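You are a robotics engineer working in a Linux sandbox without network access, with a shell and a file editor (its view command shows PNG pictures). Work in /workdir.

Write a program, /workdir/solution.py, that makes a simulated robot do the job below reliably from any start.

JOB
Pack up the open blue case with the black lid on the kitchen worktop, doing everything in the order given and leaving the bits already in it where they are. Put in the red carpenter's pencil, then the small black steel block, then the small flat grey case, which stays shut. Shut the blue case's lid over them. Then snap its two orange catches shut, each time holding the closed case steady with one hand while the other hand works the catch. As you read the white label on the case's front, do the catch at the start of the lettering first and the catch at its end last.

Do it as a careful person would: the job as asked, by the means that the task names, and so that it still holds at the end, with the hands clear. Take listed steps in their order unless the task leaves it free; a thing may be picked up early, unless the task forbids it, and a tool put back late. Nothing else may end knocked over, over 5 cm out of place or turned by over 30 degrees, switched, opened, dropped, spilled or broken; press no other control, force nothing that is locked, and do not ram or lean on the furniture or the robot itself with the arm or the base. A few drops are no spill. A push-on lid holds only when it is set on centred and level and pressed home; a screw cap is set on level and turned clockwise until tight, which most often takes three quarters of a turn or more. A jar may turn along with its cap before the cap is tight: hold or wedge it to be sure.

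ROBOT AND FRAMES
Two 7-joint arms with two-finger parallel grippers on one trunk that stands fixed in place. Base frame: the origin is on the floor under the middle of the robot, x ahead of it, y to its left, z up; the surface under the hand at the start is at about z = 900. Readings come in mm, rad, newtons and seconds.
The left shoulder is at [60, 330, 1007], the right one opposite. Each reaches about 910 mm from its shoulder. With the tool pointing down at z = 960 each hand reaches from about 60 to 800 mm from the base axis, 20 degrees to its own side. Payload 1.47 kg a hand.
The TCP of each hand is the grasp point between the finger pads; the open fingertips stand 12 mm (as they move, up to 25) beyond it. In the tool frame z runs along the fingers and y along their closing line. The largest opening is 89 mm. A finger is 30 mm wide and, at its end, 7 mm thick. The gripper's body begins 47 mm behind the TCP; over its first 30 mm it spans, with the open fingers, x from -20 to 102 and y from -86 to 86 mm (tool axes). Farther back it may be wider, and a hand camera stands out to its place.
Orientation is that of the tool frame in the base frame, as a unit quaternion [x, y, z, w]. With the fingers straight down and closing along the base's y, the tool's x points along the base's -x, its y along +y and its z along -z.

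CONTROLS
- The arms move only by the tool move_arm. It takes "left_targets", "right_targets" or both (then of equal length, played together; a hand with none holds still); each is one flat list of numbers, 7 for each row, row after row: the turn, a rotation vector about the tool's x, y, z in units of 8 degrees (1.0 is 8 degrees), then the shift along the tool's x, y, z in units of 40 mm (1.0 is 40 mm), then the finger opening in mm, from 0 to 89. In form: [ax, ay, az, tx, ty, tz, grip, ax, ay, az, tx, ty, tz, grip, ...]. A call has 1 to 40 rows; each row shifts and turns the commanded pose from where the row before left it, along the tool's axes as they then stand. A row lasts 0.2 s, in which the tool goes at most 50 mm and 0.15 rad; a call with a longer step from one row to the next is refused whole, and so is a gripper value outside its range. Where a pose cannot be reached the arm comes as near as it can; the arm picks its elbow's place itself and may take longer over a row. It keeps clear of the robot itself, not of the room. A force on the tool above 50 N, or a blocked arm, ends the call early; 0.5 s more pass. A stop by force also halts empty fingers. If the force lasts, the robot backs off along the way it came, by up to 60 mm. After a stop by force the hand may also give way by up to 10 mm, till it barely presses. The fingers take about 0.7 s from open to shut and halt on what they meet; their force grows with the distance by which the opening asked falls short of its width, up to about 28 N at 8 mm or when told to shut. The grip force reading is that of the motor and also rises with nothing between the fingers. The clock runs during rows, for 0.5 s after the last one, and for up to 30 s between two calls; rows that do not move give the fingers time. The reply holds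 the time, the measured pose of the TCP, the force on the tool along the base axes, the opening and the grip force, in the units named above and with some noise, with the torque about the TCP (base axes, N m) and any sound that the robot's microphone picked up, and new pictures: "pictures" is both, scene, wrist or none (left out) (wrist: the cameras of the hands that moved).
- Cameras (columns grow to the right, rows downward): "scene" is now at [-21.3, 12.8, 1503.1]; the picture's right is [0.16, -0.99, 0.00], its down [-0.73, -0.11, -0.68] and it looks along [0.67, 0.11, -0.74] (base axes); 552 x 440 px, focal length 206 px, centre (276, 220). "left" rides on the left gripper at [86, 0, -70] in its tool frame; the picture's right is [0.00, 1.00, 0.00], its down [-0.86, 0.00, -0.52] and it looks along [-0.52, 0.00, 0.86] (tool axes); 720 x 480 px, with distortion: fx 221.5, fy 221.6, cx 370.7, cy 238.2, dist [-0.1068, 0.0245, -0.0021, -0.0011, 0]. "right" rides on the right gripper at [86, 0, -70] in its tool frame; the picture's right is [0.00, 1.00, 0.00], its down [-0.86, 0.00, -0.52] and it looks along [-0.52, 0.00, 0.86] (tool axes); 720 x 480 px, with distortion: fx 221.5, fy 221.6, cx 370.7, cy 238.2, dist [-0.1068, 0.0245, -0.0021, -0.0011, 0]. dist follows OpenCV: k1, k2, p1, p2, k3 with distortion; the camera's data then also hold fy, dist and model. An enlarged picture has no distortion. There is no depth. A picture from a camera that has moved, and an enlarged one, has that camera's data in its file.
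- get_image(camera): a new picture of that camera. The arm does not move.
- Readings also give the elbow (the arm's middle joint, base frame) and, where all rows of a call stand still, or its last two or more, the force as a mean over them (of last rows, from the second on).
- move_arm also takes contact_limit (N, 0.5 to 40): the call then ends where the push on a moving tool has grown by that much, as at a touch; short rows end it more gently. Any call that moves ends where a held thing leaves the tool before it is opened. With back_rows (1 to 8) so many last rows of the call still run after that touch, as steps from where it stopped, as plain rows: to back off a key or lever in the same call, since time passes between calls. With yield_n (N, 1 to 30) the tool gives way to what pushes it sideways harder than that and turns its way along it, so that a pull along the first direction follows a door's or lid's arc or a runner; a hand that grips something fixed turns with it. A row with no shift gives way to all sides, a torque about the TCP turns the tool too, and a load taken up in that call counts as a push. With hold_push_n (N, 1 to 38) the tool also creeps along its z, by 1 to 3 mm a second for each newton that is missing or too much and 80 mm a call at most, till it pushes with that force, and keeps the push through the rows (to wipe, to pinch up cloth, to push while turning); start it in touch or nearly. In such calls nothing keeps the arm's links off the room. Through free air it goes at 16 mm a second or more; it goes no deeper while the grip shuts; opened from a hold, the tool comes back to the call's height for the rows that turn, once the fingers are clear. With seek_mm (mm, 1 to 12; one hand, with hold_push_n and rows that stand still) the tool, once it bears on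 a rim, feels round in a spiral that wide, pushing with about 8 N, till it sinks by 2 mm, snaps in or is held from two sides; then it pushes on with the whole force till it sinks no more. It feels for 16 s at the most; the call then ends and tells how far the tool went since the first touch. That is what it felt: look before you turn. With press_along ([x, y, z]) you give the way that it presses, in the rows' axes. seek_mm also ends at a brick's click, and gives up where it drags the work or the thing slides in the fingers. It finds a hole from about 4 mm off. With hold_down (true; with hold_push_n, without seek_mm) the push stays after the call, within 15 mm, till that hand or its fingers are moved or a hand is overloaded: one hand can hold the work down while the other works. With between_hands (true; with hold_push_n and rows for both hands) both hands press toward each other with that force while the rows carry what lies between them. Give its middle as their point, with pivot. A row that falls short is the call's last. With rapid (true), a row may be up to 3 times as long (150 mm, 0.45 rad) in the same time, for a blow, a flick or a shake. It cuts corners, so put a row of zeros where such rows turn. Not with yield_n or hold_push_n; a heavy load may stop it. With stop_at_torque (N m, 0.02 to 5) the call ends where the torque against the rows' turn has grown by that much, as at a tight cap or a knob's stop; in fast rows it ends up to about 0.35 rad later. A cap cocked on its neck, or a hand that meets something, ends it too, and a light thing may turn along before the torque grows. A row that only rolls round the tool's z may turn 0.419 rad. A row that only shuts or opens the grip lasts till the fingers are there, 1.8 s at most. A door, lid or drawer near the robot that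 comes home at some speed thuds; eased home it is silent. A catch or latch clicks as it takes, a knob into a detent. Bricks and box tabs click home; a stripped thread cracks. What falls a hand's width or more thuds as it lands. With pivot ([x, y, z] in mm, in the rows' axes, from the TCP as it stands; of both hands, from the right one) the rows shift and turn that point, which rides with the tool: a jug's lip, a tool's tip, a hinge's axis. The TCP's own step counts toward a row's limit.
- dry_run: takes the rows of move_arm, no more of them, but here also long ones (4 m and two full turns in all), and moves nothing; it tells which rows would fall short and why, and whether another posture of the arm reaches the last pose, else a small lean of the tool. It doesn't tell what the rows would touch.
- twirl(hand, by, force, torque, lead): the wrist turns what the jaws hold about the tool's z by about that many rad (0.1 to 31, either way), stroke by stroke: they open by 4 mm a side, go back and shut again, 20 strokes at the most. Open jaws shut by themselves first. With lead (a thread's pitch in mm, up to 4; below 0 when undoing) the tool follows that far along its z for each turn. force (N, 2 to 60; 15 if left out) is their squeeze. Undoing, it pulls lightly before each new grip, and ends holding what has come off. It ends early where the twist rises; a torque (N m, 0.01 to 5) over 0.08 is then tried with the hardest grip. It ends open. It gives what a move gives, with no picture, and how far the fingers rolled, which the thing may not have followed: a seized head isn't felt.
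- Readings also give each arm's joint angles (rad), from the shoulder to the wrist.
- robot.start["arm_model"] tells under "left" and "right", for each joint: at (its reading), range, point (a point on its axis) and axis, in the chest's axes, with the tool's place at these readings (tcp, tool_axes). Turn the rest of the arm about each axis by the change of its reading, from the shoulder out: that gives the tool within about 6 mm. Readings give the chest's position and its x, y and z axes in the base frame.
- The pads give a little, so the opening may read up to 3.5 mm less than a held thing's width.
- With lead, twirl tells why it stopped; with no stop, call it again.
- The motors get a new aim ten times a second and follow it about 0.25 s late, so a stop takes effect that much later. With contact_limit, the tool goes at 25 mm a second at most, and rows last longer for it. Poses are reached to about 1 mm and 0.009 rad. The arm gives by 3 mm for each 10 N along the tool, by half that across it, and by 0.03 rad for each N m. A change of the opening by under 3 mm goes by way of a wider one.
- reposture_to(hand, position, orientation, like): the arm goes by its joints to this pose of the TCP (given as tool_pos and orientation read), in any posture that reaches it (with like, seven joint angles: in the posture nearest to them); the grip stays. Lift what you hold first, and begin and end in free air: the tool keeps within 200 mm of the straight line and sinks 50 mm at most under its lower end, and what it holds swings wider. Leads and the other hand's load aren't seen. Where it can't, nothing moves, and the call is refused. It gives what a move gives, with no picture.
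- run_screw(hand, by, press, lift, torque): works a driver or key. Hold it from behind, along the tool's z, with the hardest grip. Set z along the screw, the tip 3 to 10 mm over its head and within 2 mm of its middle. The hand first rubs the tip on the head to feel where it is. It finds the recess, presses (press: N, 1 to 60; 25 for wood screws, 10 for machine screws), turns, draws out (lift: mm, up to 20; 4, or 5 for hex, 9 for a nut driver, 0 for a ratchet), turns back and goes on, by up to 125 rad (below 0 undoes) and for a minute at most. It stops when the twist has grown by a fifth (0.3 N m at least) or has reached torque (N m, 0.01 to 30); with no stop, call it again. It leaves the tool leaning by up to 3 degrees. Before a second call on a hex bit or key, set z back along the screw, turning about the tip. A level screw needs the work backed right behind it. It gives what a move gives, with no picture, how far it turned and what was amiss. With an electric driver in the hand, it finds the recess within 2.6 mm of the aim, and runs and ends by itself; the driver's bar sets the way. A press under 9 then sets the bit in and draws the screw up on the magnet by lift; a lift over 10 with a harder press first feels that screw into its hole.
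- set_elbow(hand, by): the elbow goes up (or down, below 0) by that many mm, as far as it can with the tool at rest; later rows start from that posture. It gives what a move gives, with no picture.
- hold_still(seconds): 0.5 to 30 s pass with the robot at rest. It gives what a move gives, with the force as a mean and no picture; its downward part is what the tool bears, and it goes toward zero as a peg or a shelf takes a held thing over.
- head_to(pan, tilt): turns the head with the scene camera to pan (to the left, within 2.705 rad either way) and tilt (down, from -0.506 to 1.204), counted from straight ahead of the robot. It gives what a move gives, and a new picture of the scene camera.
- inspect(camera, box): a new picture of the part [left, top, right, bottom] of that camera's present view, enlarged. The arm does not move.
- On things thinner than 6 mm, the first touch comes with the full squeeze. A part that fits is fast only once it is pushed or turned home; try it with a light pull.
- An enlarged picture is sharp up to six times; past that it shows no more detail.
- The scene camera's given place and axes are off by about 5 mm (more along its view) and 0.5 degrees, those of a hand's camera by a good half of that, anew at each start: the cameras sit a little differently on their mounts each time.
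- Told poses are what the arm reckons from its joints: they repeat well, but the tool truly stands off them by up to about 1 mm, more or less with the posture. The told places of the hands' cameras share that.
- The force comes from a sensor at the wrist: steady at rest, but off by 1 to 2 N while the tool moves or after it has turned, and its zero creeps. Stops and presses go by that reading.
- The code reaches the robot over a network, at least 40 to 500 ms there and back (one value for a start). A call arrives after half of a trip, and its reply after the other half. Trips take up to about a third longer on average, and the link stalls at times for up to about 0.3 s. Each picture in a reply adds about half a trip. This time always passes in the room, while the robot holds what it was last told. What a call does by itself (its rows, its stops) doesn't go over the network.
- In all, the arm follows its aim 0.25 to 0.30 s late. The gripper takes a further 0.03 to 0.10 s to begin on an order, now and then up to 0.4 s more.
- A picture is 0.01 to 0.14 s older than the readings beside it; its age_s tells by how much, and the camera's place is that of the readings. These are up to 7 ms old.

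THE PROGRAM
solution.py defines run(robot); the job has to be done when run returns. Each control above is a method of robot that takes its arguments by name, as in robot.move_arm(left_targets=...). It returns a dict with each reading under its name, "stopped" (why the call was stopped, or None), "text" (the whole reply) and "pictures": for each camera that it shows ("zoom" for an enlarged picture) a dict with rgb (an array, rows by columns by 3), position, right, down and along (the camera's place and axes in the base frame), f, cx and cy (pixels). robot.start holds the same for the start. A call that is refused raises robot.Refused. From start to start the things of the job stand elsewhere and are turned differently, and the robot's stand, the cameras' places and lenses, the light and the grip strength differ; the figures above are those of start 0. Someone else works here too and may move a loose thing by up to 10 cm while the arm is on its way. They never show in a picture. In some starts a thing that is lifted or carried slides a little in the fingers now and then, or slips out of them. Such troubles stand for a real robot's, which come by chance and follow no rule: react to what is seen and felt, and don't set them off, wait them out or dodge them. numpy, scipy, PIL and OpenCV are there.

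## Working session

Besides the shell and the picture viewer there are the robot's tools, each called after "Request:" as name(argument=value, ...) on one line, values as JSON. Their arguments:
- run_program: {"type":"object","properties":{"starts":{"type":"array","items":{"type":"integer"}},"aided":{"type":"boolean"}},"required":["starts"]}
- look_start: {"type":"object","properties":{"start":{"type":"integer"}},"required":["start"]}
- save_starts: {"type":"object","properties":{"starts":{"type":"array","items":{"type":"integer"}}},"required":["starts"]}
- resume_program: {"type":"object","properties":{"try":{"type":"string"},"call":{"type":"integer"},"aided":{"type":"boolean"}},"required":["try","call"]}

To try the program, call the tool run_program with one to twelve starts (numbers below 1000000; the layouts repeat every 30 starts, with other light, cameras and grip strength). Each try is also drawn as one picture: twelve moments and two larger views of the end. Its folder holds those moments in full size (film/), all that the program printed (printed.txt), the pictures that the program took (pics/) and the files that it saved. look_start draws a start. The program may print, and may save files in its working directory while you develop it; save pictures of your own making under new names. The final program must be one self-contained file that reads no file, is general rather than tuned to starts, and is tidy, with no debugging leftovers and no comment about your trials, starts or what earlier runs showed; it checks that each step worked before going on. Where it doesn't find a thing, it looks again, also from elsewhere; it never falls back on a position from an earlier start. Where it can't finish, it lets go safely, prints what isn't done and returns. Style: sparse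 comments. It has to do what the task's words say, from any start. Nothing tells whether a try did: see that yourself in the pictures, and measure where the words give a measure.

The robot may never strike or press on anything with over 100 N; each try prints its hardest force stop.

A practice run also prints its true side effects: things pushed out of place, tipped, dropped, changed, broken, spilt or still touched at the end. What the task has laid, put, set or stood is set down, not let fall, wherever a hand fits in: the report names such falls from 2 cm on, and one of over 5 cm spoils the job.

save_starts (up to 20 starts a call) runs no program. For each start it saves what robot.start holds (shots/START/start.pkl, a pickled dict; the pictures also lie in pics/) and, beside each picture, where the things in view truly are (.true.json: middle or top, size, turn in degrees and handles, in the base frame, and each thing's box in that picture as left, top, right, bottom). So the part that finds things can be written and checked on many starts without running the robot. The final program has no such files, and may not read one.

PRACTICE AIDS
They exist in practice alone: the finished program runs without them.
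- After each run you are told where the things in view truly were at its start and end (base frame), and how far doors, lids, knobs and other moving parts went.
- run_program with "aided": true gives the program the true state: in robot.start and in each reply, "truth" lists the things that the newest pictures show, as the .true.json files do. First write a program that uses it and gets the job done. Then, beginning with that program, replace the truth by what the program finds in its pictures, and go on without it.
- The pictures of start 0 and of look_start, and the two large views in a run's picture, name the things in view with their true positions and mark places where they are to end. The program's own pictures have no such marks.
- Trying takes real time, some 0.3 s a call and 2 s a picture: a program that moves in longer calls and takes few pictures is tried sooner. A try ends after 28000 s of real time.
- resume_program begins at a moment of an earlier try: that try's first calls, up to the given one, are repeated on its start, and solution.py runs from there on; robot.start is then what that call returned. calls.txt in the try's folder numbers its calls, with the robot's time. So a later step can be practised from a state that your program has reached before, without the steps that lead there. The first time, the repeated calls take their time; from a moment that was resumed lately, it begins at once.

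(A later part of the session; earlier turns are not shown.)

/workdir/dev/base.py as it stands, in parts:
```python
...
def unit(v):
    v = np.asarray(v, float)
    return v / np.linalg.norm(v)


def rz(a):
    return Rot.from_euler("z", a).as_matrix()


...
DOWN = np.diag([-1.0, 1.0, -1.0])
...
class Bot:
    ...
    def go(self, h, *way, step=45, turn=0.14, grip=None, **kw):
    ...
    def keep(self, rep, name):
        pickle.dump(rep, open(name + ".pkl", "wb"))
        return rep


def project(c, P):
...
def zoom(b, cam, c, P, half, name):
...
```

Request:
run_program(starts=[0], aided=true)

```text
start 0: the program ran to its end; ended at 16 s after 13 calls; force stops 0; side effects: none; picture: runs/004_start0/film.png
truly, at the start (base frame, mm): carpenter pencil middle [325.0, 335.0, 904.0], turned 93.0 degrees; boring bit case top [540.0, 102.0, 905.0], turned -90.0 degrees; steel spacer middle [475.0, -271.0, 909.0], turned 170.0 degrees; driver bit case middle [532.0, -122.0, 911.0], turned 97.0 degrees; boring bit case lid middle [662.0, 102.0, 1085.0], turned to 95.0 degrees (shut 0.0, open 105.0); boring bit case middle [540.0, 102.0, 935.0], turned -90.0 degrees; left case catch middle [408.0, 198.0, 966.0], turned to 45.0 degrees (shut 0.0, open 80.0); right case catch middle [408.0, 6.0, 966.0], turned to 45.0 degrees (shut 0.0, open 80.0); work glove middle [643.0, -199.0, 1463.0]; driver bit case lid middle [532.0, -122.0, 929.0], turned to -0.0 degrees (shut 0.0, open 105.0)
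truly, at the end (base frame, mm): carpenter pencil middle [325.0, 335.0, 904.0], turned 93.0 degrees; boring bit case top [540.0, 102.0, 905.0], turned -90.0 degrees; steel spacer middle [475.0, -271.0, 909.0], turned 170.0 degrees; driver bit case middle [532.0, -122.0, 911.0], turned 97.0 degrees; boring bit case lid middle [662.0, 102.0, 1085.0], turned to 95.0 degrees (shut 0.0, open 105.0); boring bit case middle [540.0, 102.0, 935.0], turned -90.0 degrees; left case catch middle [408.0, 198.0, 966.0], turned to 45.0 degrees (shut 0.0, open 80.0); right case catch middle [408.0, 6.0, 966.0], turned to 45.0 degrees (shut 0.0, open 80.0); driver bit case lid middle [532.0, -122.0, 929.0], turned to -0.0 degrees (shut 0.0, open 105.0); driver bit case catch middle [569.0, -117.0, 928.0], turned to -0.0 degrees (shut 0.0, open 80.0); boring bit middle [485.0, 161.0, 916.0], turned -86.0 degrees; boring bit middle [484.0, 41.0, 916.0], turned -92.0 degrees; boring bit middle [540.0, 161.0, 916.0], turned -88.0 degrees; boring bit middle [540.0, 42.0, 916.0], turned -92.0 degrees; boring bit middle [596.0, 40.0, 916.0], turned -91.0 degrees; boring bit middle [595.0, 161.0, 916.0], turned -91.0 degrees
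truly, parts that move: boring bit case lid turns from 0 (shut) to 105 (open) degrees: 95 at the start, 95 to 95 on the way, 95 at the end; left case catch turns from 0 (shut) to 80 (open) degrees: 45 at the start, 45 to 45 on the way, 45 at the end; right case catch turns from 0 (shut) to 80 (open) degrees: 45 at the start, 45 to 45 on the way, 45 at the end; driver bit case lid turns from 0 (shut) to 105 (open) degrees: -0 at the start, -0 to -0 on the way, -0 at the end; driver bit case catch turns from 0 (shut) to 80 (open) degrees: -0 at the start, -0 to -0 on the way, -0 at the end
.0], 'yaw': 93.0, 'tilt': 0, 'foot_top_z': [900.0, 908.0]}
{'name': 'boring bit case', 'top': [540.0, 102.0, 905.0], 'size': [270.0, 190.0], 'yaw': -90.0}
{'name': 'steel spacer', 'centre': [475.0, -271.0, 909.0], 'size': [35.0, 20.0, 18.0], 'yaw': 170.0, 'tilt': 0, 'foot_top_z': [900.0, 918.0]}
{'name': 'driver bit case', 'centre': [532.0, -122.0, 911.0], 'size': [110.0, 70.0, 23.0], 'yaw': 97.0, 'tilt': 0, 'foot_top_z': [900.0, 923.0]}
{'name': 'boring bit case lid', 'centre': [662.0, 102.0, 1085.0], 'handles': [[673.0, 102.0, 1205.0]], 'moves': 'turns', 'axis': [0.0, 1.0, 0.0], 'pivot': [650.0, 102.0, 974.0], 'now': 95.0, 'shut_open': [0.0, 105.0]}
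{'name': 'boring bit case', 'centre': [540.0, 102.0, 935.0], 'size': [300.0, 220.0, 70.0], 'yaw': -90.0, 'tilt': 0, 'foot_top_z': [900.0, 970.0]}
{'name': 'left case catch', 'centre': [408.0, 198.0, 966.0], 'handles': [[398.0, 198.0, 972.0]], 'moves': 'turns', 'axis': [0.0, -1.0, 0.0], 'pivot': [425.0, 198.0, 948.0], 'now': 45.0, 'shut_open': [0.0, 80.0]}
{'name': 'right case catch', 'centre': [408.0, 6.0, 966.0], 'handles': [[398.0, 6.0, 972.0]], 'moves': 'turns', 'axis': [0.0, -1.0, 0.0], 'pivot': [425.0, 6.0, 948.0], 'now': 45.0, 'shut_open': [0.0, 80.0]}
{'name': 'driver bit case lid', 'centre': [532.0, -122.0, 929.0], 'handles': [[560.0, -83.0, 930.0]], 'moves': 'turns', 'axis': [0.13, -0.99, 0.0], 'pivot': [497.0, -127.0, 926.0], 'now': -0.0, 'shut_open': [0.0, 105.0]}
{'name': 'driver bit case catch', 'centre': [569.0, -117.0, 928.0], 'handles': [[571.0, -117.0, 936.0]], 'moves': 'turns', 'axis': [-0.13, 0.99, 0.0], 'pivot': [570.0, -117.0, 910.0], 'now': -0.0, 'shut_open': [0.0, 80.0]}
{'name': 'boring bit', 'centre': [485.0, 161.0, 916.0], 'size': [82.0, 22.0, 22.0], 'yaw': -86.0, 'tilt': 1, 'foot_top_z': [904.0, 927.0]}
{'name': 'boring bit', 'centre': [484.0, 41.0, 916.0], 'size': [82.0, 22.0, 22.0], 'yaw': -92.0, 'tilt': 1, 'foot_top_z': [904.0, 927.0]}
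{'name': 'boring bit', 'centre': [540.0, 161.0, 916.0], 'size': [82.0, 22.0, 22.0], 'yaw': -88.0, 'tilt': 1, 'foot_top_z': [904.0, 927.0]}
{'name': 'boring bit', 'centre': [540.0, 42.0, 916.0], 'size': [82.0, 22.0, 22.0], 'yaw': -92.0, 'tilt': 1, 'foot_top_z': [904.0, 927.0]}
{'name': 'boring bit', 'centre': [596.0, 40.0, 916.0], 'size': [82.0, 22.0, 22.0], 'yaw': -91.0, 'tilt': 1, 'foot_top_z': [904.0, 927.0]}
{'name': 'boring bit', 'centre': [595.0, 161.0, 916.0], 'size': [82.0, 22.0, 22.0], 'yaw': -91.0, 'tilt': 1, 'foot_top_z': [904.0, 927.0]}
```

```bash
cd /workdir/runs/004_start0; ls . pics film; head -c 4500 printed.txt; cat calls.txt | cut -c1-200
```

```text
.:
a.pkl
a2.pkl
b.pkl
c.pkl
calls.txt
d.pkl
e.pkl
f.pkl
film
film.png
g.pkl
h.pkl
i.pkl
j.pkl
k.pkl
pics
printed.txt
solution.py

film:
00_0s.png
01_0s.png
02_3s.png
03_3s.png
04_5s.png
05_5s.png
06_12s.png
07_12s.png
08_15s.png
09_15s.png
10_16s.png
11_16s.png

pics:
000_left.json
000_left.png
000_right.json
000_right.png
000_scene.json
000_scene.png
001_zoom.json
001_zoom.png
002_zoom.json
002_zoom.png
003_left.json
003_left.png
003_scene.json
003_scene.png
004_zoom.json
004_zoom.png
005_zoom.json
005_zoom.png
006_left.json
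006_left.png
006_scene.json
006_scene.png
007_zoom.json
007_zoom.png
009_left.json
009_left.png
009_scene.json
009_scene.png
010_zoom.json
010_zoom.png
011_right.json
011_right.png
011_scene.json
011_scene.png
012_zoom.json
012_zoom.png
013_zoom.json
013_zoom.png
a [195, 138, 355, 258] {'position': array([ -21.3,   12.8, 1503.1]), 'right': array([ 0.1562, -0.9877,  0.    ]), 'down': array([-0.7268, -0.1149, -0.6772]), 'along': array([ 0.6689,  0.1058, -0.7358]), 'f': 712.2, 'cx': 279.4, 'cy': 295.9, 'age_s': 0.043, 'rgb': (440, 552, 3)}
a2 [303, 193, 383, 253] {'position': array([ -21.3,   12.8, 1503.1]), 'right': array([ 0.1562, -0.9877,  0.    ]), 'down': array([-0.7268, -0.1149, -0.6772]), 'along': array([ 0.6689,  0.1058, -0.7358]), 'f': 1424.4, 'cx': -186.3, 'cy': 199.3, 'age_s': 0.025, 'rgb': (440, 552, 3)}
left t 2.8 at [440.7, 102.6, 1080.3] want [ 440  102 1080] F [0.2, -0.2, 0.7] gap 88.8 q [0.885, -0.122, -0.321, 1.841, -0.04, 1.421, -2.569] el [82.0, 329.9, 1304.1]
time_s: 2.8
left_tool_pos: [440.7, 102.6, 1080.3]
left_orientation: [-0.001, 1.0, 0.002, -0.002]
left_contact_force: [0.2, -0.2, 0.7]
left_torque: [0.01, 0.01, 0.0]
left_finger_gap: 88.8
left_gripper_force: 0.1
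left_joint angles: [0.885, -0.122, -0.321, 1.841, -0.04, 1.421, -2.569]
left_elbow: [82.0, 329.9, 1304.1]
right_tool_pos: [310.7, -77.0, 1316.2]
right_orientation: [0.0, 1.0, 0.0, 0.0]
right_contact_force: [-0.2, -0.2, 0.3]
right_torque: [0.02, -0.01, 0.0]
right_finger_gap: 88.8
right_gripper_force: 0.0
right_joint angles: [0.686, -0.023, 0.099, 0.976, 0.002, 2.189, -2.354]
right_elbow: [91.8, -296.8, 1301.2]
left joints allow a turn about the tool's z of: [0.524, -5.585]
chest position: [0.1, 0.0, 1007.1]
chest axes: [[1.0, 0.0, 0.0001], [0.0, 1.0, 0.0], [-0.0001, 0.0, 1.0]]
head pan, tilt: [0.157, 0.827]
c [170, 112, 570, 412] {'position': array([ 353.9,  101.4, 1150.5]), 'right': array([-0.0017,  1.    ,  0.001 ]), 'down': array([0.8563, 0.001 , 0.5164]), 'along': array([ 0.5164,  0.0017, -0.8563]), 'f': 316.0, 'cx': 359.4, 'cy': 199.1, 'age_s': 0.044, 'rgb': (482, 720, 3)}
d [415, 142, 535, 232] {'position': array([ 353.8,  101.5, 1150.6]), 'right': array([-1.7e-03,  1.0e+00,  7.0e-04]), 'down': array([0.8562, 0.0011, 0.5166]), 'along': array([ 0.5166,  0.0015, -0.8562]), 'f': 1098.8, 'cx': -190.9, 'cy': 512.8, 'age_s': 0.026, 'rgb': (482, 720, 3)}
left t 5.5 at [499.4, 101.7, 1079.9] want [ 500  102 1080] F [-0.1, 0.0, -0.1] gap 88.8 q [0.642, 0.49, -0.4, 1.07, 0.321, 2.026, -2.815] el [217.0, 237.9, 1242.9]
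f [171, 133, 571, 433] {'position': array([ 449.6,  101.1, 1179.9]), 'right': array([-2.0e-04,  1.0e+00, -2.5e-03]), 'down': array([9.936e-01, 5.000e-04, 1.127e-01]), 'along': array([ 0.1127, -0.0025, -0.9936]), 'f': 315.2, 'cx': 357.7, 'cy': 164.6, 'age_s': 0.052, 'rgb': (482, 720, 3)}
left t 8.8 at [401.4, 328.5, 1100.8] want [ 400  330 1100] F [-0.2, -0.1, 0.1] gap 88.8 q [0.654, -0.529, -0.473, 2.084, -0.23, 1.538, -2.894] el [-11.0, 413.9, 1284.0]
STOPPED stopped in row 11 (left hand): the arm was blocked; the commanded pose is now the measured one
left t 11.6 at [401.3, 322.2, 1026.1] want [ 400  320 1000] F [0.5, -0.4, 0.2] gap 88.8 q [2.101, -1.733, -0.677, 2.154, -1.136, 2.389, -3.063] el [238.0, 568.1, 999.9]
h [273, 293, 393, 383] {'position': array([ 365.3,  400.5, 1096.6]), 'right': array([0.913 , 0.408 , 0.0045]), 'down': array([ 0.3467, -0.7816,  0.5184]), 'along': array([ 0.215 , -0.4718, -0.8551]), 'f': 1069.0, 'cx': 554.9, 'cy': -267.0, 'age_s': 0.039, 'rgb': (482, 720, 3)}
right t 14.7 at [480.9, -199.7, 1019.7] want [ 480 -200 1020] F [-0.4, -0.1, 0.2] gap 88.8 q [0.496, -0.126, -0.185, 2.023, -0.023, 1.244, -2.822] el [77.1, -332.1, 1303.9]
j [358, 198, 538, 333] {'position': array([ 394.7, -200.2, 1089.3]), 'right': array([-8.e-04,  1.e+00, -4.e-04]), 'down': array([8.555e-01, 8.000e-04, 5.176e-01]), 'along': array([ 5.176e-01,  1.000e-04, -8.555e-01]), 'f': 731.7, 'cx': 80.8, 'cy': 140.4, 'age_s': 0.022, 'rgb': (482, 720, 3)}
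k [231, 166, 351, 256] {'position': array([ 394.6, -200.1, 1089.3]), 'right': array([-8.e-04,  1.e+00, -3.e-04]), 'down': array([8.554e-01, 8.000e-04, 5.180e-01]), 'along': array([ 5.180e-01,  2.000e-04, -8.554e-01]), 'f': 1131.7, 'cx': 785.2, 'cy': 386.3, 'age_s': 0.028, 'rgb': (482, 720, 3)}
{'name': 'carpenter pencil', 'centre': [325.0, 335.0, 904.0], 'size': [170.0, 13.0, 8.0], 'yaw': 93.0, 'tilt': 0, 'foot_top_z': [900.0, 908.0]}
{'name': 'boring bit case', 'top': [540.0, 102.0, 905.0], 'size': [270.0, 190.0], 'yaw': -90.0}
{'name': 'steel spacer', 'centre': [475.0, -271.0, 909.0], 'size': [35.0, 20.0, 18.0], 'yaw': 170.0, 'tilt': 0, 'foot_top_z': [900.0, 918.0]}
{'name': 'driver bit case', 'centre': [532.0, -122.0, 911.0], 'size': [110.01 0.2 s inspect
2 0.5 s inspect
3 2.8 s move_arm
4 3.3 s inspect
5 3.6 s inspect
6 5.5 s move_arm
7 5.9 s inspect
8 8.8 s move_arm
9 11.6 s move_arm
10 12.1 s inspect
11 14.7 s move_arm
12 15.2 s inspect
13 15.6 s inspect
```

View /workdir/runs/004_start0/film.png

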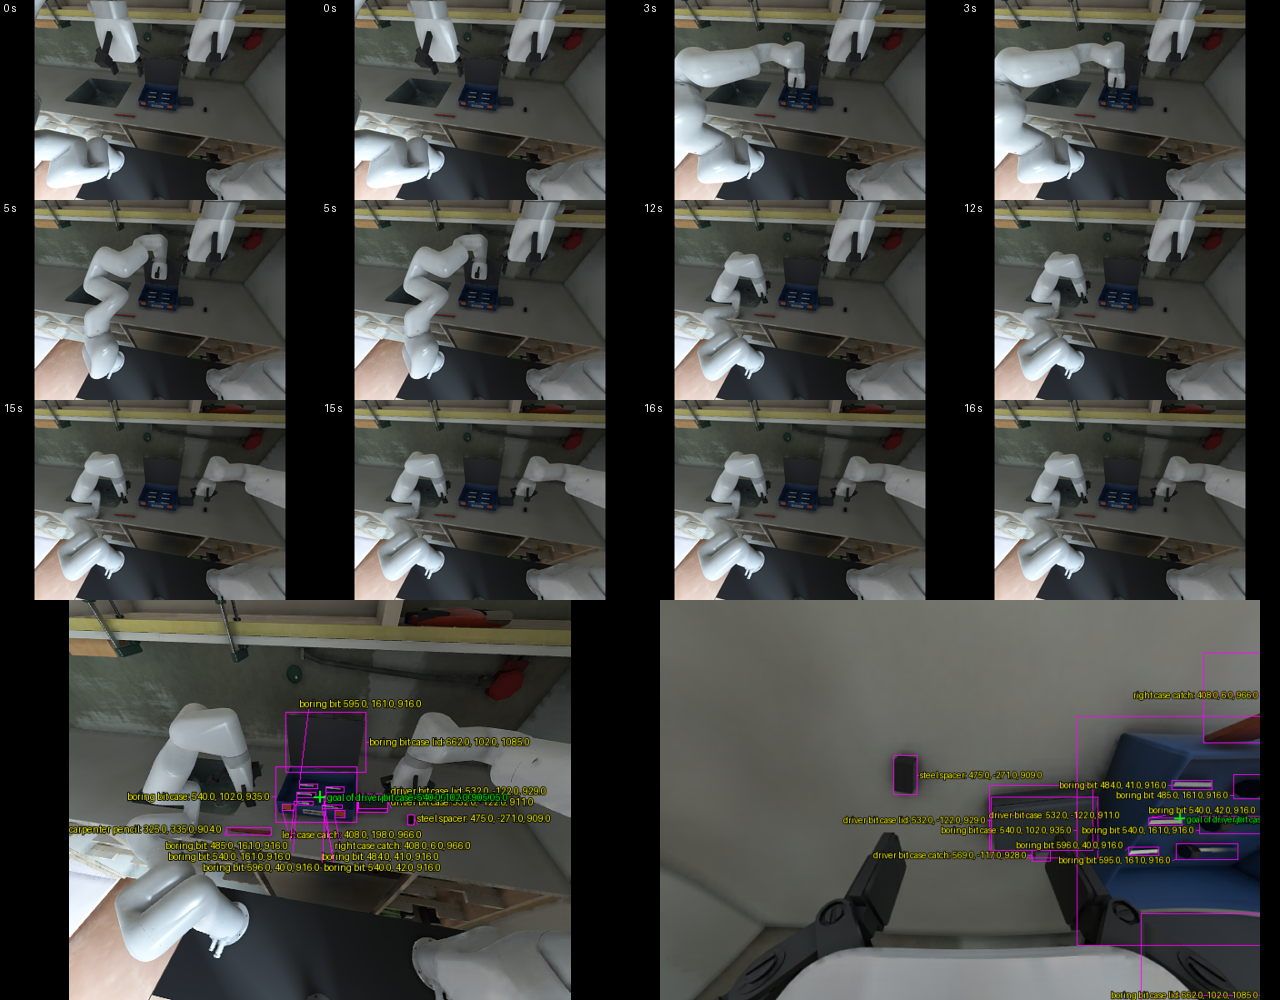

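```bash
cd /workdir; cat > dev/mont.py <<'E'
import sys
from PIL import Image, ImageDraw
import numpy as np
def mont(files,out,cols=3,w=None,gain=1.0):
    ims=[Image.open(f).convert('RGB') if isinstance(f,str) else Image.fromarray(f) for f in files]
    if w: ims=[i.resize((w,int(i.height*w/i.width)),Image.LANCZOS) for i in ims]
    W=max(i.width for i in ims);H=max(i.height for i in ims)
    M=Image.new('RGB',(W*min(cols,len(ims)),H*((len(ims)+cols-1)//cols)))
    for k,i in enumerate(ims):
        if gain!=1: i=Image.fromarray((255*(np.asarray(i)/255.)**(1/gain)).astype('uint8'))
        if isinstance(files[k],str): ImageDraw.Draw(i).text((3,3),'/'.join(files[k].split('/')[-3:]),fill=(255,255,0))
        M.paste(i,(W*(k%cols),H*(k//cols)))
    M.save(out)
if __name__=='__main__':
    mont(sys.argv[5:],sys.argv[1],int(sys.argv[2]),int(sys.argv[3]) or None,float(sys.argv[4]))
E
P=runs/004_start0/pics; python3 dev/mont.py dev/m.png 3 0 1.5 $P/001_zoom.png $P/003_left.png $P/004_zoom.png $P/005_zoom.png $P/007_zoom.png $P/009_left.png $P/010_zoom.png $P/012_zoom.png $P/013_zoom.png
```

```text
(no output)
```

View /workdir/dev/m.png

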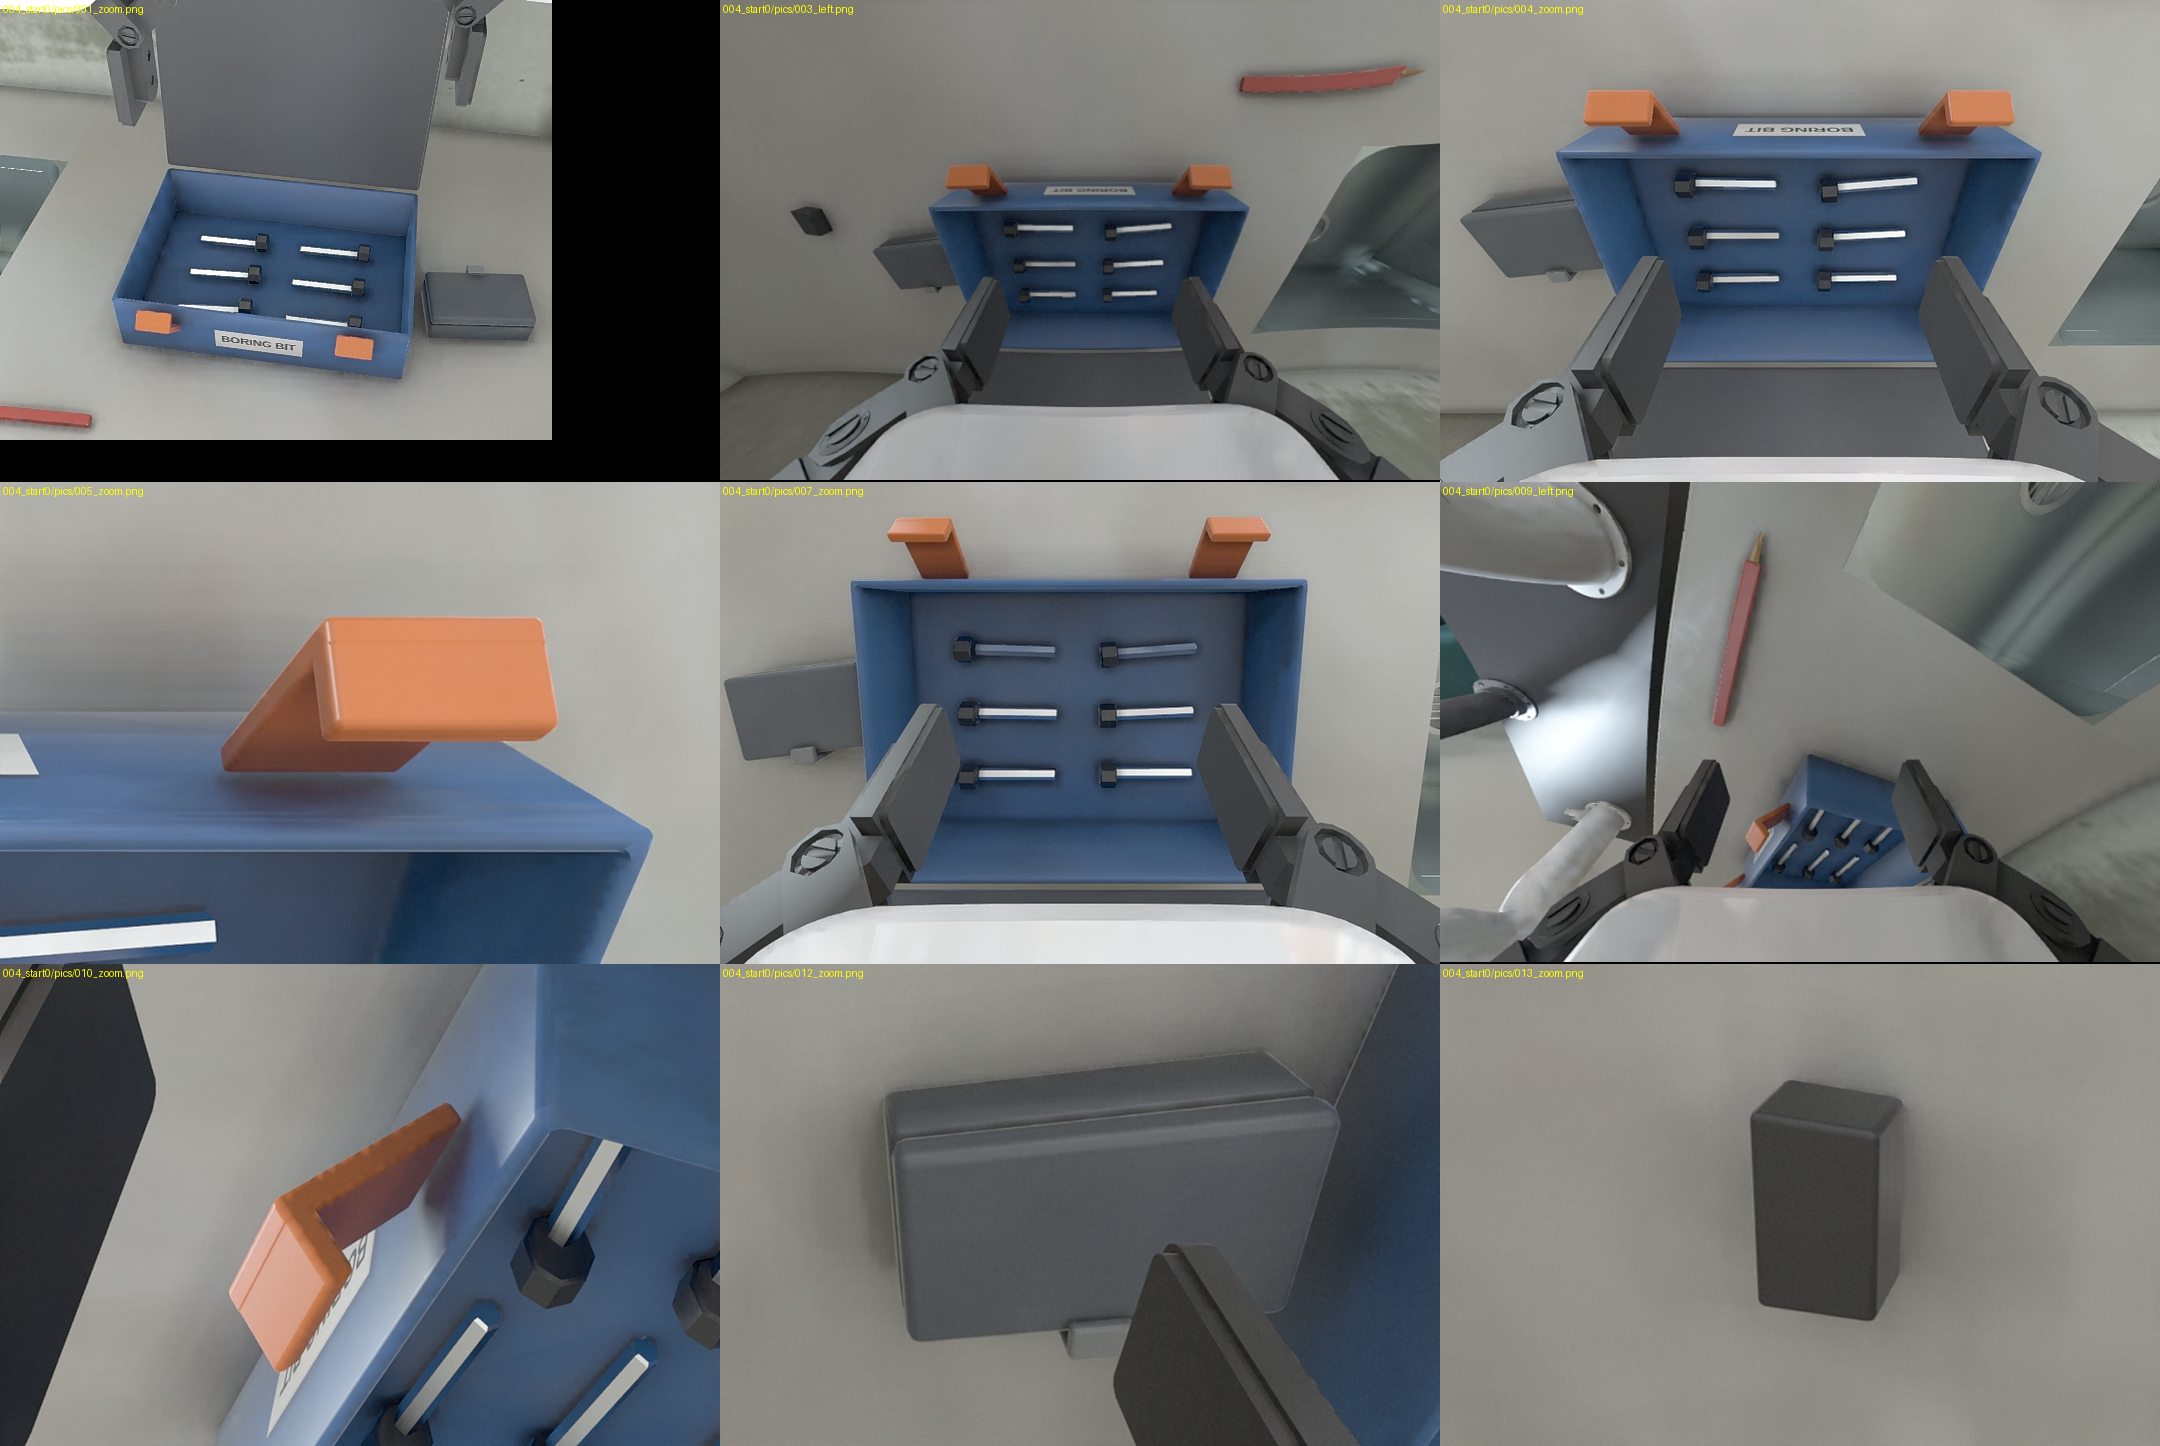

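```bash
cd /workdir; cat > dev/e2.py <<'E'

def still(b, h, grip, n=5, **kw):
    b.grip[h] = grip
    b.s = b.r.move_arm(**{h + "_targets": [0, 0, 0, 0, 0, 0, grip] * n}, **kw)


def run(robot):
    b = Bot(robot)
    b.go("right", ([350, -350, 1200], DOWN))
    b.go("left", ([330, 100, 1300], DOWN))
    b.s = robot.head_to(pan=0.0, tilt=0.2)
    c = b.s["pictures"]["scene"]
    b.keep(b.s, "head")
    z = c["position"][2]
    P = [330, 0, z - 110]
    b.go("left", (P, DOWN))
    for g in (89, 76, 45, 25, 0):
        still(b, "left", g)
        r = zoom(b, "scene", c, [330, 0, z - 70], 66, "x%d" % g)
        b.keep((r, b.s), "x%d" % g)
    r = zoom(b, "scene", c, [330, 0, z + 20], 160, "X")
    b.keep((r, b.s), "X")
    b.go("left", (P, rz(90 * D) @ DOWN))
    for g in (0, 89):
        still(b, "left", g)
        r = zoom(b, "scene", c, [330, -30, z - 70], 66, "y%d" % g)
        b.keep((r, b.s), "y%d" % g)
    r = zoom(b, "scene", c, [330, 0, z + 20], 160, "Y")
    b.keep((r, b.s), "Y")
E
cat dev/base.py dev/e2.py > solution.py
```

```text
(no output)
```

Request:
run_program(starts=[0], aided=true)

```text
start 0: the program ran to its end; ended at 25 s after 21 calls; force stops 0; side effects: none; picture: runs/005_start0/film.png
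truly, at the start (base frame, mm): carpenter pencil middle [325.0, 335.0, 904.0], turned 93.0 degrees; boring bit case top [540.0, 102.0, 905.0], turned -90.0 degrees; steel spacer middle [475.0, -271.0, 909.0], turned 170.0 degrees; driver bit case middle [532.0, -122.0, 911.0], turned 97.0 degrees; boring bit case lid middle [662.0, 102.0, 1085.0], turned to 95.0 degrees (shut 0.0, open 105.0); boring bit case middle [540.0, 102.0, 935.0], turned -90.0 degrees; left case catch middle [408.0, 198.0, 966.0], turned to 45.0 degrees (shut 0.0, open 80.0); right case catch middle [408.0, 6.0, 966.0], turned to 45.0 degrees (shut 0.0, open 80.0); work glove middle [643.0, -199.0, 1463.0]; driver bit case lid middle [532.0, -122.0, 929.0], turned to -0.0 degrees (shut 0.0, open 105.0)
truly, at the end (base frame, mm): carpenter pencil middle [325.0, 335.0, 904.0], turned 93.0 degrees; boring bit case top [540.0, 102.0, 905.0], turned -90.0 degrees; steel spacer middle [475.0, -271.0, 909.0], turned 170.0 degrees; driver bit case middle [532.0, -122.0, 911.0], turned 97.0 degrees; boring bit case lid middle [662.0, 102.0, 1085.0], turned to 95.0 degrees (shut 0.0, open 105.0); boring bit case middle [540.0, 102.0, 935.0], turned -90.0 degrees; left case catch middle [408.0, 198.0, 966.0], turned to 45.0 degrees (shut 0.0, open 80.0); right case catch middle [408.0, 6.0, 966.0], turned to 45.0 degrees (shut 0.0, open 80.0); screw clamp middle [599.0, 338.0, 1471.0], turned -90.0 degrees; driver bit case lid middle [532.0, -122.0, 929.0], turned to -0.0 degrees (shut 0.0, open 105.0); clamp arm middle [591.0, 338.0, 1499.0], slid to 0.0 (shut -31.0, open 55.0); clamp pad middle [629.0, 338.0, 1455.0], slid to 0.1 (shut -12.0, open 8.0); work glove middle [643.0, -199.0, 1463.0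]
truly, parts that move: boring bit case lid turns from 0 (shut) to 105 (open) degrees: 95 at the start, 95 to 95 on the way, 95 at the end; left case catch turns from 0 (shut) to 80 (open) degrees: 45 at the start, 45 to 45 on the way, 45 at the end; right case catch turns from 0 (shut) to 80 (open) degrees: 45 at the start, 45 to 45 on the way, 45 at the end; driver bit case lid turns from 0 (shut) to 105 (open) degrees: -0 at the start, -0 to -0 on the way, -0 at the end; clamp arm slides from -31 (shut) to 55 (open) mm: 0 at the start, 0 to 0 on the way, 0 at the end; clamp pad slides from -12 (shut) to 8 (open) mm: 0.1 at the start, 0.1 to 0.1 on the way, 0.1 at the end
 -0. , 1560.9]), 'right': array([-5.e-04, -1.e+00,  0.e+00]), 'down': array([-1.984e-01,  1.000e-04, -9.801e-01]), 'along': array([ 9.801e-01, -5.000e-04, -1.984e-01]), 'f': 863.3, 'cx': 280.2, 'cy': 217.9, 'age_s': 0.024, 'rgb': (440, 552, 3)}
x45 [209, 171, 341, 270] {'position': array([  -5.4,   -0. , 1560.9]), 'right': array([-5.e-04, -1.e+00,  0.e+00]), 'down': array([-1.984e-01,  1.000e-04, -9.801e-01]), 'along': array([ 9.801e-01, -5.000e-04, -1.984e-01]), 'f': 863.3, 'cx': 280.2, 'cy': 217.9, 'age_s': 0.026, 'rgb': (440, 552, 3)}
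x25 [209, 171, 341, 270] {'position': array([  -5.4,   -0. , 1560.9]), 'right': array([-5.e-04, -1.e+00,  0.e+00]), 'down': array([-1.984e-01,  1.000e-04, -9.801e-01]), 'along': array([ 9.801e-01, -5.000e-04, -1.984e-01]), 'f': 863.3, 'cx': 280.2, 'cy': 217.9, 'age_s': 0.039, 'rgb': (440, 552, 3)}
x0 [209, 171, 341, 270] {'position': array([  -5.4,   -0. , 1560.9]), 'right': array([-5.e-04, -1.e+00,  0.e+00]), 'down': array([-1.984e-01,  1.000e-04, -9.801e-01]), 'along': array([ 9.801e-01, -5.000e-04, -1.984e-01]), 'f': 863.3, 'cx': 280.2, 'cy': 217.9, 'age_s': 0.031, 'rgb': (440, 552, 3)}
X [115, 45, 435, 285] {'position': array([  -5.4,   -0. , 1560.9]), 'right': array([-5.e-04, -1.e+00,  0.e+00]), 'down': array([-1.984e-01,  1.000e-04, -9.801e-01]), 'along': array([ 9.801e-01, -5.000e-04, -1.984e-01]), 'f': 356.1, 'cx': 277.7, 'cy': 314.9, 'age_s': 0.046, 'rgb': (440, 552, 3)}
left t 19.5 at [329.0, 75.3, 1339.0] want [ 330.     0.  1450.9] F [0.0, -0.2, 0.2] gap 0.0 q [0.86, 0.279, -0.218, 0.429, 0.093, 2.433, -2.395] el [153.0, 238.7, 1275.0]
y0 [227, 171, 359, 270] {'position': array([  -5.4,   -0. , 1560.9]), 'right': array([-5.e-04, -1.e+00,  0.e+00]), 'down': array([-1.984e-01,  1.000e-04, -9.801e-01]), 'along': array([ 9.801e-01, -5.000e-04, -1.984e-01]), 'f': 863.3, 'cx': 204.9, 'cy': 217.9, 'age_s': 0.04, 'rgb': (440, 552, 3)}
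y89 [227, 171, 359, 270] {'position': array([  -5.4,   -0. , 1560.9]), 'right': array([-5.e-04, -1.e+00,  0.e+00]), 'down': array([-1.984e-01,  1.000e-04, -9.801e-01]), 'along': array([ 9.801e-01, -5.000e-04, -1.984e-01]), 'f': 863.3, 'cx': 204.9, 'cy': 217.9, 'age_s': 0.031, 'rgb': (440, 552, 3)}
Y [115, 45, 435, 285] {'position': array([  -5.4,   -0. , 1560.9]), 'right': array([-5.e-04, -1.e+00,  0.e+00]), 'down': array([-1.984e-01,  1.000e-04, -9.801e-01]), 'along': array([ 9.801e-01, -5.000e-04, -1.984e-01]), 'f': 356.1, 'cx': 277.7, 'cy': 314.9, 'age_s': 0.037, 'rgb': (440, 552, 3)}
```

```bash
cd /workdir; cat > dev/kin.py <<'E'

def turn_about(axis, angle):
    x, y, z = axis
    K = np.array([[0, -z, y], [z, 0, -x], [-y, x, 0]])
    return np.eye(3) + np.sin(angle) * K + (1 - np.cos(angle)) * K @ K


class Arm:
    def __init__(self, start, hand):
        m = start["arm_model"][hand]
        C, c = np.array(start["chest axes"]).T, np.array(start["chest position"])
        self.at = np.array(m["at"])
        self.lo, self.hi = np.array(m["range"]).T
        self.point = np.array(m["point"]) @ C.T + c
        self.axis = np.array([unit(a) for a in m["axis"]]) @ C.T
        self.tcp = C @ m["tcp"] + c
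        self.R = C @ np.array(m["tool_axes"]).T

    def fk(self, q):
        R, t = np.eye(3), np.zeros(3)
        pts, axes = np.zeros((7, 3)), np.zeros((7, 3))
        for i in range(7):
            pts[i], axes[i] = R @ self.point[i] + t, R @ self.axis[i]
            R = R @ turn_about(self.axis[i], q[i] - self.at[i])
            t = pts[i] - R @ self.point[i]
        return R @ self.tcp + t, R @ self.R, pts, axes

    def ik(self, p, R, q, margin=0.1, iters=60):
        q = np.array(q, float)
        for i in range(iters):
            p0, R0, pts, axes = self.fk(q)
            e = np.r_[(p - p0) / 300, cv2.Rodrigues(R @ R0.T)[0].ravel()]
            if np.linalg.norm(e) < 1e-3:
                return q, True
            J = np.vstack([np.cross(axes, p0 - pts).T / 300, axes.T])
            dq = J.T @ np.linalg.solve(J @ J.T + 1e-3 * np.eye(6), e)
            q = np.clip(q + dq * min(1, 0.4 / np.abs(dq).max()), self.lo + margin, self.hi - margin)
        return q, False
E
cat > dev/e2.py <<'E'

def still(b, h, grip, n=5, **kw):
    b.grip[h] = grip
    b.s = b.r.move_arm(**{h + "_targets": [0, 0, 0, 0, 0, 0, grip] * n}, **kw)


def run(robot):
    b = Bot(robot)
    b.go("right", ([350, -400, 1200], DOWN))
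    b.s = robot.head_to(pan=0.0, tilt=0.8)
    c = b.s["pictures"]["scene"]
    b.keep(b.s, "head")
    M = c["position"] + 480 * c["along"]
    P = M + [0, -35, 0]
    b.go("left", ([330, 150, 1200], rz(90 * D) @ DOWN))
    z = np.array([0, -1.0, 0])
    x = -unit(c["along"] * [1, 0, 1])
    R = np.c_[x, np.cross(z, x), z]
    b.go("left", (P, R))
    for g in (89, 76, 45, 25, 0):
        still(b, "left", g)
        r = zoom(b, "scene", c, M, 52, "x%d" % g)
        b.keep((r, b.s), "x%d" % g)
    r = zoom(b, "scene", c, M + [0, 130, 0], 110, "X")
    b.keep((r, b.s), "X")
    x = -unit(c["down"] * [1, 0, 1])
    R = np.c_[x, np.cross(z, x), z]
    b.go("left", (P, R))
    for g in (0, 89):
        still(b, "left", g)
        r = zoom(b, "scene", c, M + 30 * x, 52, "y%d" % g)
        b.keep((r, b.s), "y%d" % g)
    r = zoom(b, "scene", c, M + [0, 130, 0], 110, "Y")
    b.keep((r, b.s), "Y")
E
cat dev/base.py dev/e2.py > solution.py
cat dev/base.py dev/kin.py > dev/lib0.py
cd dev; python3 -c "
from lib0 import *
s=pickle.load(open('../shots/0/start.pkl','rb'))
a=Arm(s,'left')
q,ok=a.ik(np.array([330,150,1200.]),rz(90*D)@DOWN,a.at);print(q,ok)
z=np.array([0,-1.,0]);x=unit([-.7,0,.72]);R=np.c_[x,np.cross(z,x),z]
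q,ok=a.ik(np.array([313,-35,1160.]),R,q);print(q,ok,a.fk(q)[2])
print(a.fk([0.885, -0.122, -0.321, 1.841, -0.04, 1.421, -2.569]))
"
```

```text
[ 5.85389883e-01 -4.11888977e-01  1.85483796e-03  1.76326074e+00
  7.35142624e-04  1.79039423e+00 -9.83196172e-01] True
[ 2.02594657 -1.28676191 -0.87832155  2.66513348  1.06683543 -0.09973319
 -2.67149905] True [[  60.266       329.988      1007.1       ]
 [  60.266       329.988      1007.1       ]
 [ 183.92039332  582.59372241 1089.20305104]
 [ 216.14978216  556.39644245 1121.30007775]
 [ 241.08655961  211.85311402 1184.47917156]
 [ 241.08655961  211.85311402 1184.47917156]
 [ 313.01074742  114.79350755 1159.91423216]]
(array([ 441.00176073,  102.15588692, 1080.74347065]), array([[-9.99996347e-01,  1.19276910e-04, -3.02247621e-03],
       [ 1.11080907e-04,  9.99996451e-01,  3.24096151e-03],
       [ 3.02428943e-03,  3.23971550e-03, -9.99991962e-01]]), array([[  60.266     ,  329.988     , 1007.1       ],
       [  60.266     ,  329.988     , 1007.1       ],
       [  37.64899007,  357.55348078, 1297.90850323],
       [  81.82249062,  329.85818631, 1303.98490109],
       [ 377.94415283,  142.60933068, 1327.93003662],
       [ 377.94415283,  142.60933068, 1327.93003662],
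       [ 441.50476786,  101.71001997, 1230.54222992]]), array([[ 0.        ,  0.        , -1.        ],
       [ 0.77408951,  0.63307619,  0.        ],
       [ 0.07702873, -0.09423002, -0.99256601],
       [ 0.53629242,  0.84315708, -0.03842675],
       [-0.83055882,  0.53534464,  0.15355189],
       [ 0.54186092,  0.84046751,  0.00107181],
       [ 0.00302247, -0.00324096,  0.99999018]]))
```

Request:
run_program(starts=[0], aided=true)

```text
start 0: the program ran to its end; ended at 31 s after 21 calls; force stops 0; side effects: none; picture: runs/006_start0/film.png
truly, at the start (base frame, mm): carpenter pencil middle [325.0, 335.0, 904.0], turned 93.0 degrees; boring bit case top [540.0, 102.0, 905.0], turned -90.0 degrees; steel spacer middle [475.0, -271.0, 909.0], turned 170.0 degrees; driver bit case middle [532.0, -122.0, 911.0], turned 97.0 degrees; boring bit case lid middle [662.0, 102.0, 1085.0], turned to 95.0 degrees (shut 0.0, open 105.0); boring bit case middle [540.0, 102.0, 935.0], turned -90.0 degrees; left case catch middle [408.0, 198.0, 966.0], turned to 45.0 degrees (shut 0.0, open 80.0); right case catch middle [408.0, 6.0, 966.0], turned to 45.0 degrees (shut 0.0, open 80.0); work glove middle [643.0, -199.0, 1463.0]; driver bit case lid middle [532.0, -122.0, 929.0], turned to -0.0 degrees (shut 0.0, open 105.0)
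truly, at the end (base frame, mm): carpenter pencil middle [325.0, 335.0, 904.0], turned 93.0 degrees; boring bit case top [540.0, 102.0, 905.0], turned -90.0 degrees; steel spacer middle [475.0, -271.0, 909.0], turned 170.0 degrees; driver bit case middle [532.0, -122.0, 911.0], turned 97.0 degrees; boring bit case lid middle [662.0, 102.0, 1085.0], turned to 95.0 degrees (shut 0.0, open 105.0); boring bit case middle [540.0, 102.0, 935.0], turned -90.0 degrees; left case catch middle [408.0, 198.0, 966.0], turned to 45.0 degrees (shut 0.0, open 80.0); right case catch middle [408.0, 6.0, 966.0], turned to 45.0 degrees (shut 0.0, open 80.0); boring bit middle [484.0, 41.0, 916.0], turned -92.0 degrees; driver bit case lid middle [532.0, -122.0, 929.0], turned to -0.0 degrees (shut 0.0, open 105.0); boring bit middle [540.0, 42.0, 916.0], turned -92.0 degrees; boring bit middle [485.0, 161.0, 916.0], turned -86.0 degrees; driver bit case catch middle [569.0, -117.0, 928.0], turned to -0.0 degrees (shut 0.0, open 80.0); boring bit middle [596.0, 40.0, 916.0], turned -91.0 degrees; boring bit middle [540.0, 161.0, 916.0], turned -88.0 degrees; dishwasher start button middle [293.0, -158.0, 780.0], slid to -0.0 (shut 0.0, open 4.0)
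truly, parts that move: boring bit case lid turns from 0 (shut) to 105 (open) degrees: 95 at the start, 95 to 95 on the way, 95 at the end; left case catch turns from 0 (shut) to 80 (open) degrees: 45 at the start, 45 to 45 on the way, 45 at the end; right case catch turns from 0 (shut) to 80 (open) degrees: 45 at the start, 45 to 45 on the way, 45 at the end; driver bit case lid turns from 0 (shut) to 105 (open) degrees: -0 at the start, -0 to -0 on the way, -0 at the end; driver bit case catch turns from 0 (shut) to 80 (open) degrees: -0 at the start, -0 to -0 on the way, -0 at the end; dishwasher start button slides from 0 (shut) to 4 (open) mm: -0 at the start, -0 to -0 on the way, -0 at the end
long': array([ 6.979e-01, -5.000e-04, -7.162e-01]), 'f': 1095.7, 'cx': 276.0, 'cy': 225.3, 'age_s': 0.051, 'rgb': (440, 552, 3)}
x45 [224, 180, 328, 258] {'position': array([-1.8900e+01, -1.0000e-01,  1.5054e+03]), 'right': array([-8.e-04, -1.e+00,  0.e+00]), 'down': array([-7.162e-01,  6.000e-04, -6.979e-01]), 'along': array([ 6.979e-01, -5.000e-04, -7.162e-01]), 'f': 1095.7, 'cx': 276.0, 'cy': 225.3, 'age_s': 0.054, 'rgb': (440, 552, 3)}
x25 [224, 180, 328, 258] {'position': array([-1.8900e+01, -1.0000e-01,  1.5054e+03]), 'right': array([-8.e-04, -1.e+00,  0.e+00]), 'down': array([-7.162e-01,  6.000e-04, -6.979e-01]), 'along': array([ 6.979e-01, -5.000e-04, -7.162e-01]), 'f': 1095.7, 'cx': 276.0, 'cy': 225.3, 'age_s': 0.046, 'rgb': (440, 552, 3)}
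x0 [224, 180, 328, 258] {'position': array([-1.8900e+01, -1.0000e-01,  1.5054e+03]), 'right': array([-8.e-04, -1.e+00,  0.e+00]), 'down': array([-7.162e-01,  6.000e-04, -6.979e-01]), 'along': array([ 6.979e-01, -5.000e-04, -7.162e-01]), 'f': 1095.7, 'cx': 276.0, 'cy': 225.3, 'age_s': 0.049, 'rgb': (440, 552, 3)}
X [110, 137, 330, 302] {'position': array([-1.8900e+01, -1.0000e-01,  1.5054e+03]), 'right': array([-8.e-04, -1.e+00,  0.e+00]), 'down': array([-7.162e-01,  6.000e-04, -6.979e-01]), 'along': array([ 6.979e-01, -5.000e-04, -7.162e-01]), 'f': 518.0, 'cx': 416.5, 'cy': 221.3, 'age_s': 0.031, 'rgb': (440, 552, 3)}
left t 25.6 at [316.3, -35.6, 1160.6] want [ 316.1  -35.2 1161.6] F [-0.8, 0.7, 0.2] gap 0.0 q [1.857, -1.068, -0.829, 2.578, 1.518, 0.152, -1.433] el [164.8, 549.1, 1179.0]
y0 [223, 168, 327, 246] {'position': array([-1.8900e+01, -1.0000e-01,  1.5054e+03]), 'right': array([-8.e-04, -1.e+00,  0.e+00]), 'down': array([-7.162e-01,  6.000e-04, -6.979e-01]), 'along': array([ 6.979e-01, -5.000e-04, -7.162e-01]), 'f': 1095.7, 'cx': 281.3, 'cy': 289.0, 'age_s': 0.051, 'rgb': (440, 552, 3)}
y89 [223, 168, 327, 246] {'position': array([-1.8900e+01, -1.0000e-01,  1.5054e+03]), 'right': array([-8.e-04, -1.e+00,  0.e+00]), 'down': array([-7.162e-01,  6.000e-04, -6.979e-01]), 'along': array([ 6.979e-01, -5.000e-04, -7.162e-01]), 'f': 1095.7, 'cx': 281.3, 'cy': 289.0, 'age_s': 0.043, 'rgb': (440, 552, 3)}
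Y [110, 137, 330, 302] {'position': array([-1.8900e+01, -1.0000e-01,  1.5054e+03]), 'right': array([-8.e-04, -1.e+00,  0.e+00]), 'down': array([-7.162e-01,  6.000e-04, -6.979e-01]), 'along': array([ 6.979e-01, -5.000e-04, -7.162e-01]), 'f': 518.0, 'cx': 416.5, 'cy': 221.3, 'age_s': 0.025, 'rgb': (440, 552, 3)}
```

```bash
cd /workdir/dev; cat > grid.py <<'E'
from lib0 import *
from mont import mont
def view(name,plane,zr,ur,s,g=10):
    r,st=pickle.load(open(f'../runs/006_start0/{name}.pkl','rb'))
    c=r['pictures']['zoom']; p=np.array(st['left_tool_pos']);R=Rot.from_quat(st['left_orientation']).as_matrix()
    Z,U=np.meshgrid(np.arange(zr[0],zr[1],1/s),np.arange(ur[0],ur[1],1/s))
    P=p+Z[...,None]*R[:,2]+U[...,None]*R[:,plane]
    uv=project(c,P.reshape(-1,3)).reshape(*Z.shape,2).astype('float32')
    im=cv2.remap(c['rgb'],uv[...,0],uv[...,1],cv2.INTER_CUBIC)
    im=(255*(im/255.)**0.6).astype('uint8')
    o=im.copy()
    for z in range(zr[0],zr[1],g):
        cv2.line(o,(int((z-zr[0])*s),0),(int((z-zr[0])*s),9999),(255,0,0) if z%(5*g)==0 else (255,255,0),1)
        if z%(2*g)==0: cv2.putText(im,str(z),(int((z-zr[0])*s),12),0,.4,(0,255,0))
    for u in range(ur[0],ur[1],g):
        cv2.line(o,(0,int((u-ur[0])*s)),(9999,int((u-ur[0])*s)),(255,0,0) if u%(5*g)==0 else (255,255,0),1)
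        if u%(2*g)==0: cv2.putText(im,str(u),(0,int((u-ur[0])*s)),0,.4,(0,255,0))
    print(name,st['left_finger_gap'])
    return cv2.addWeighted(im,.7,o,.3,0)
mont([view(n,1,(-120,40),(-100,100),4) for n in ('x89','x76','x45','x25','x0')]+[view('y0',0,(-120,40),(-70,130),4)],'m.png',3)
mont([view('X',1,(-400,40),(-160,160),2,20),view('Y',0,(-400,40),(-160,160),2,20)],'m2.png',2)
E
python3 grid.py
```

```text
x89 88.8
x76 76.0
x45 44.8
x25 24.8
x0 0.0
y0 0.0
X 0.0
Y 88.8
```

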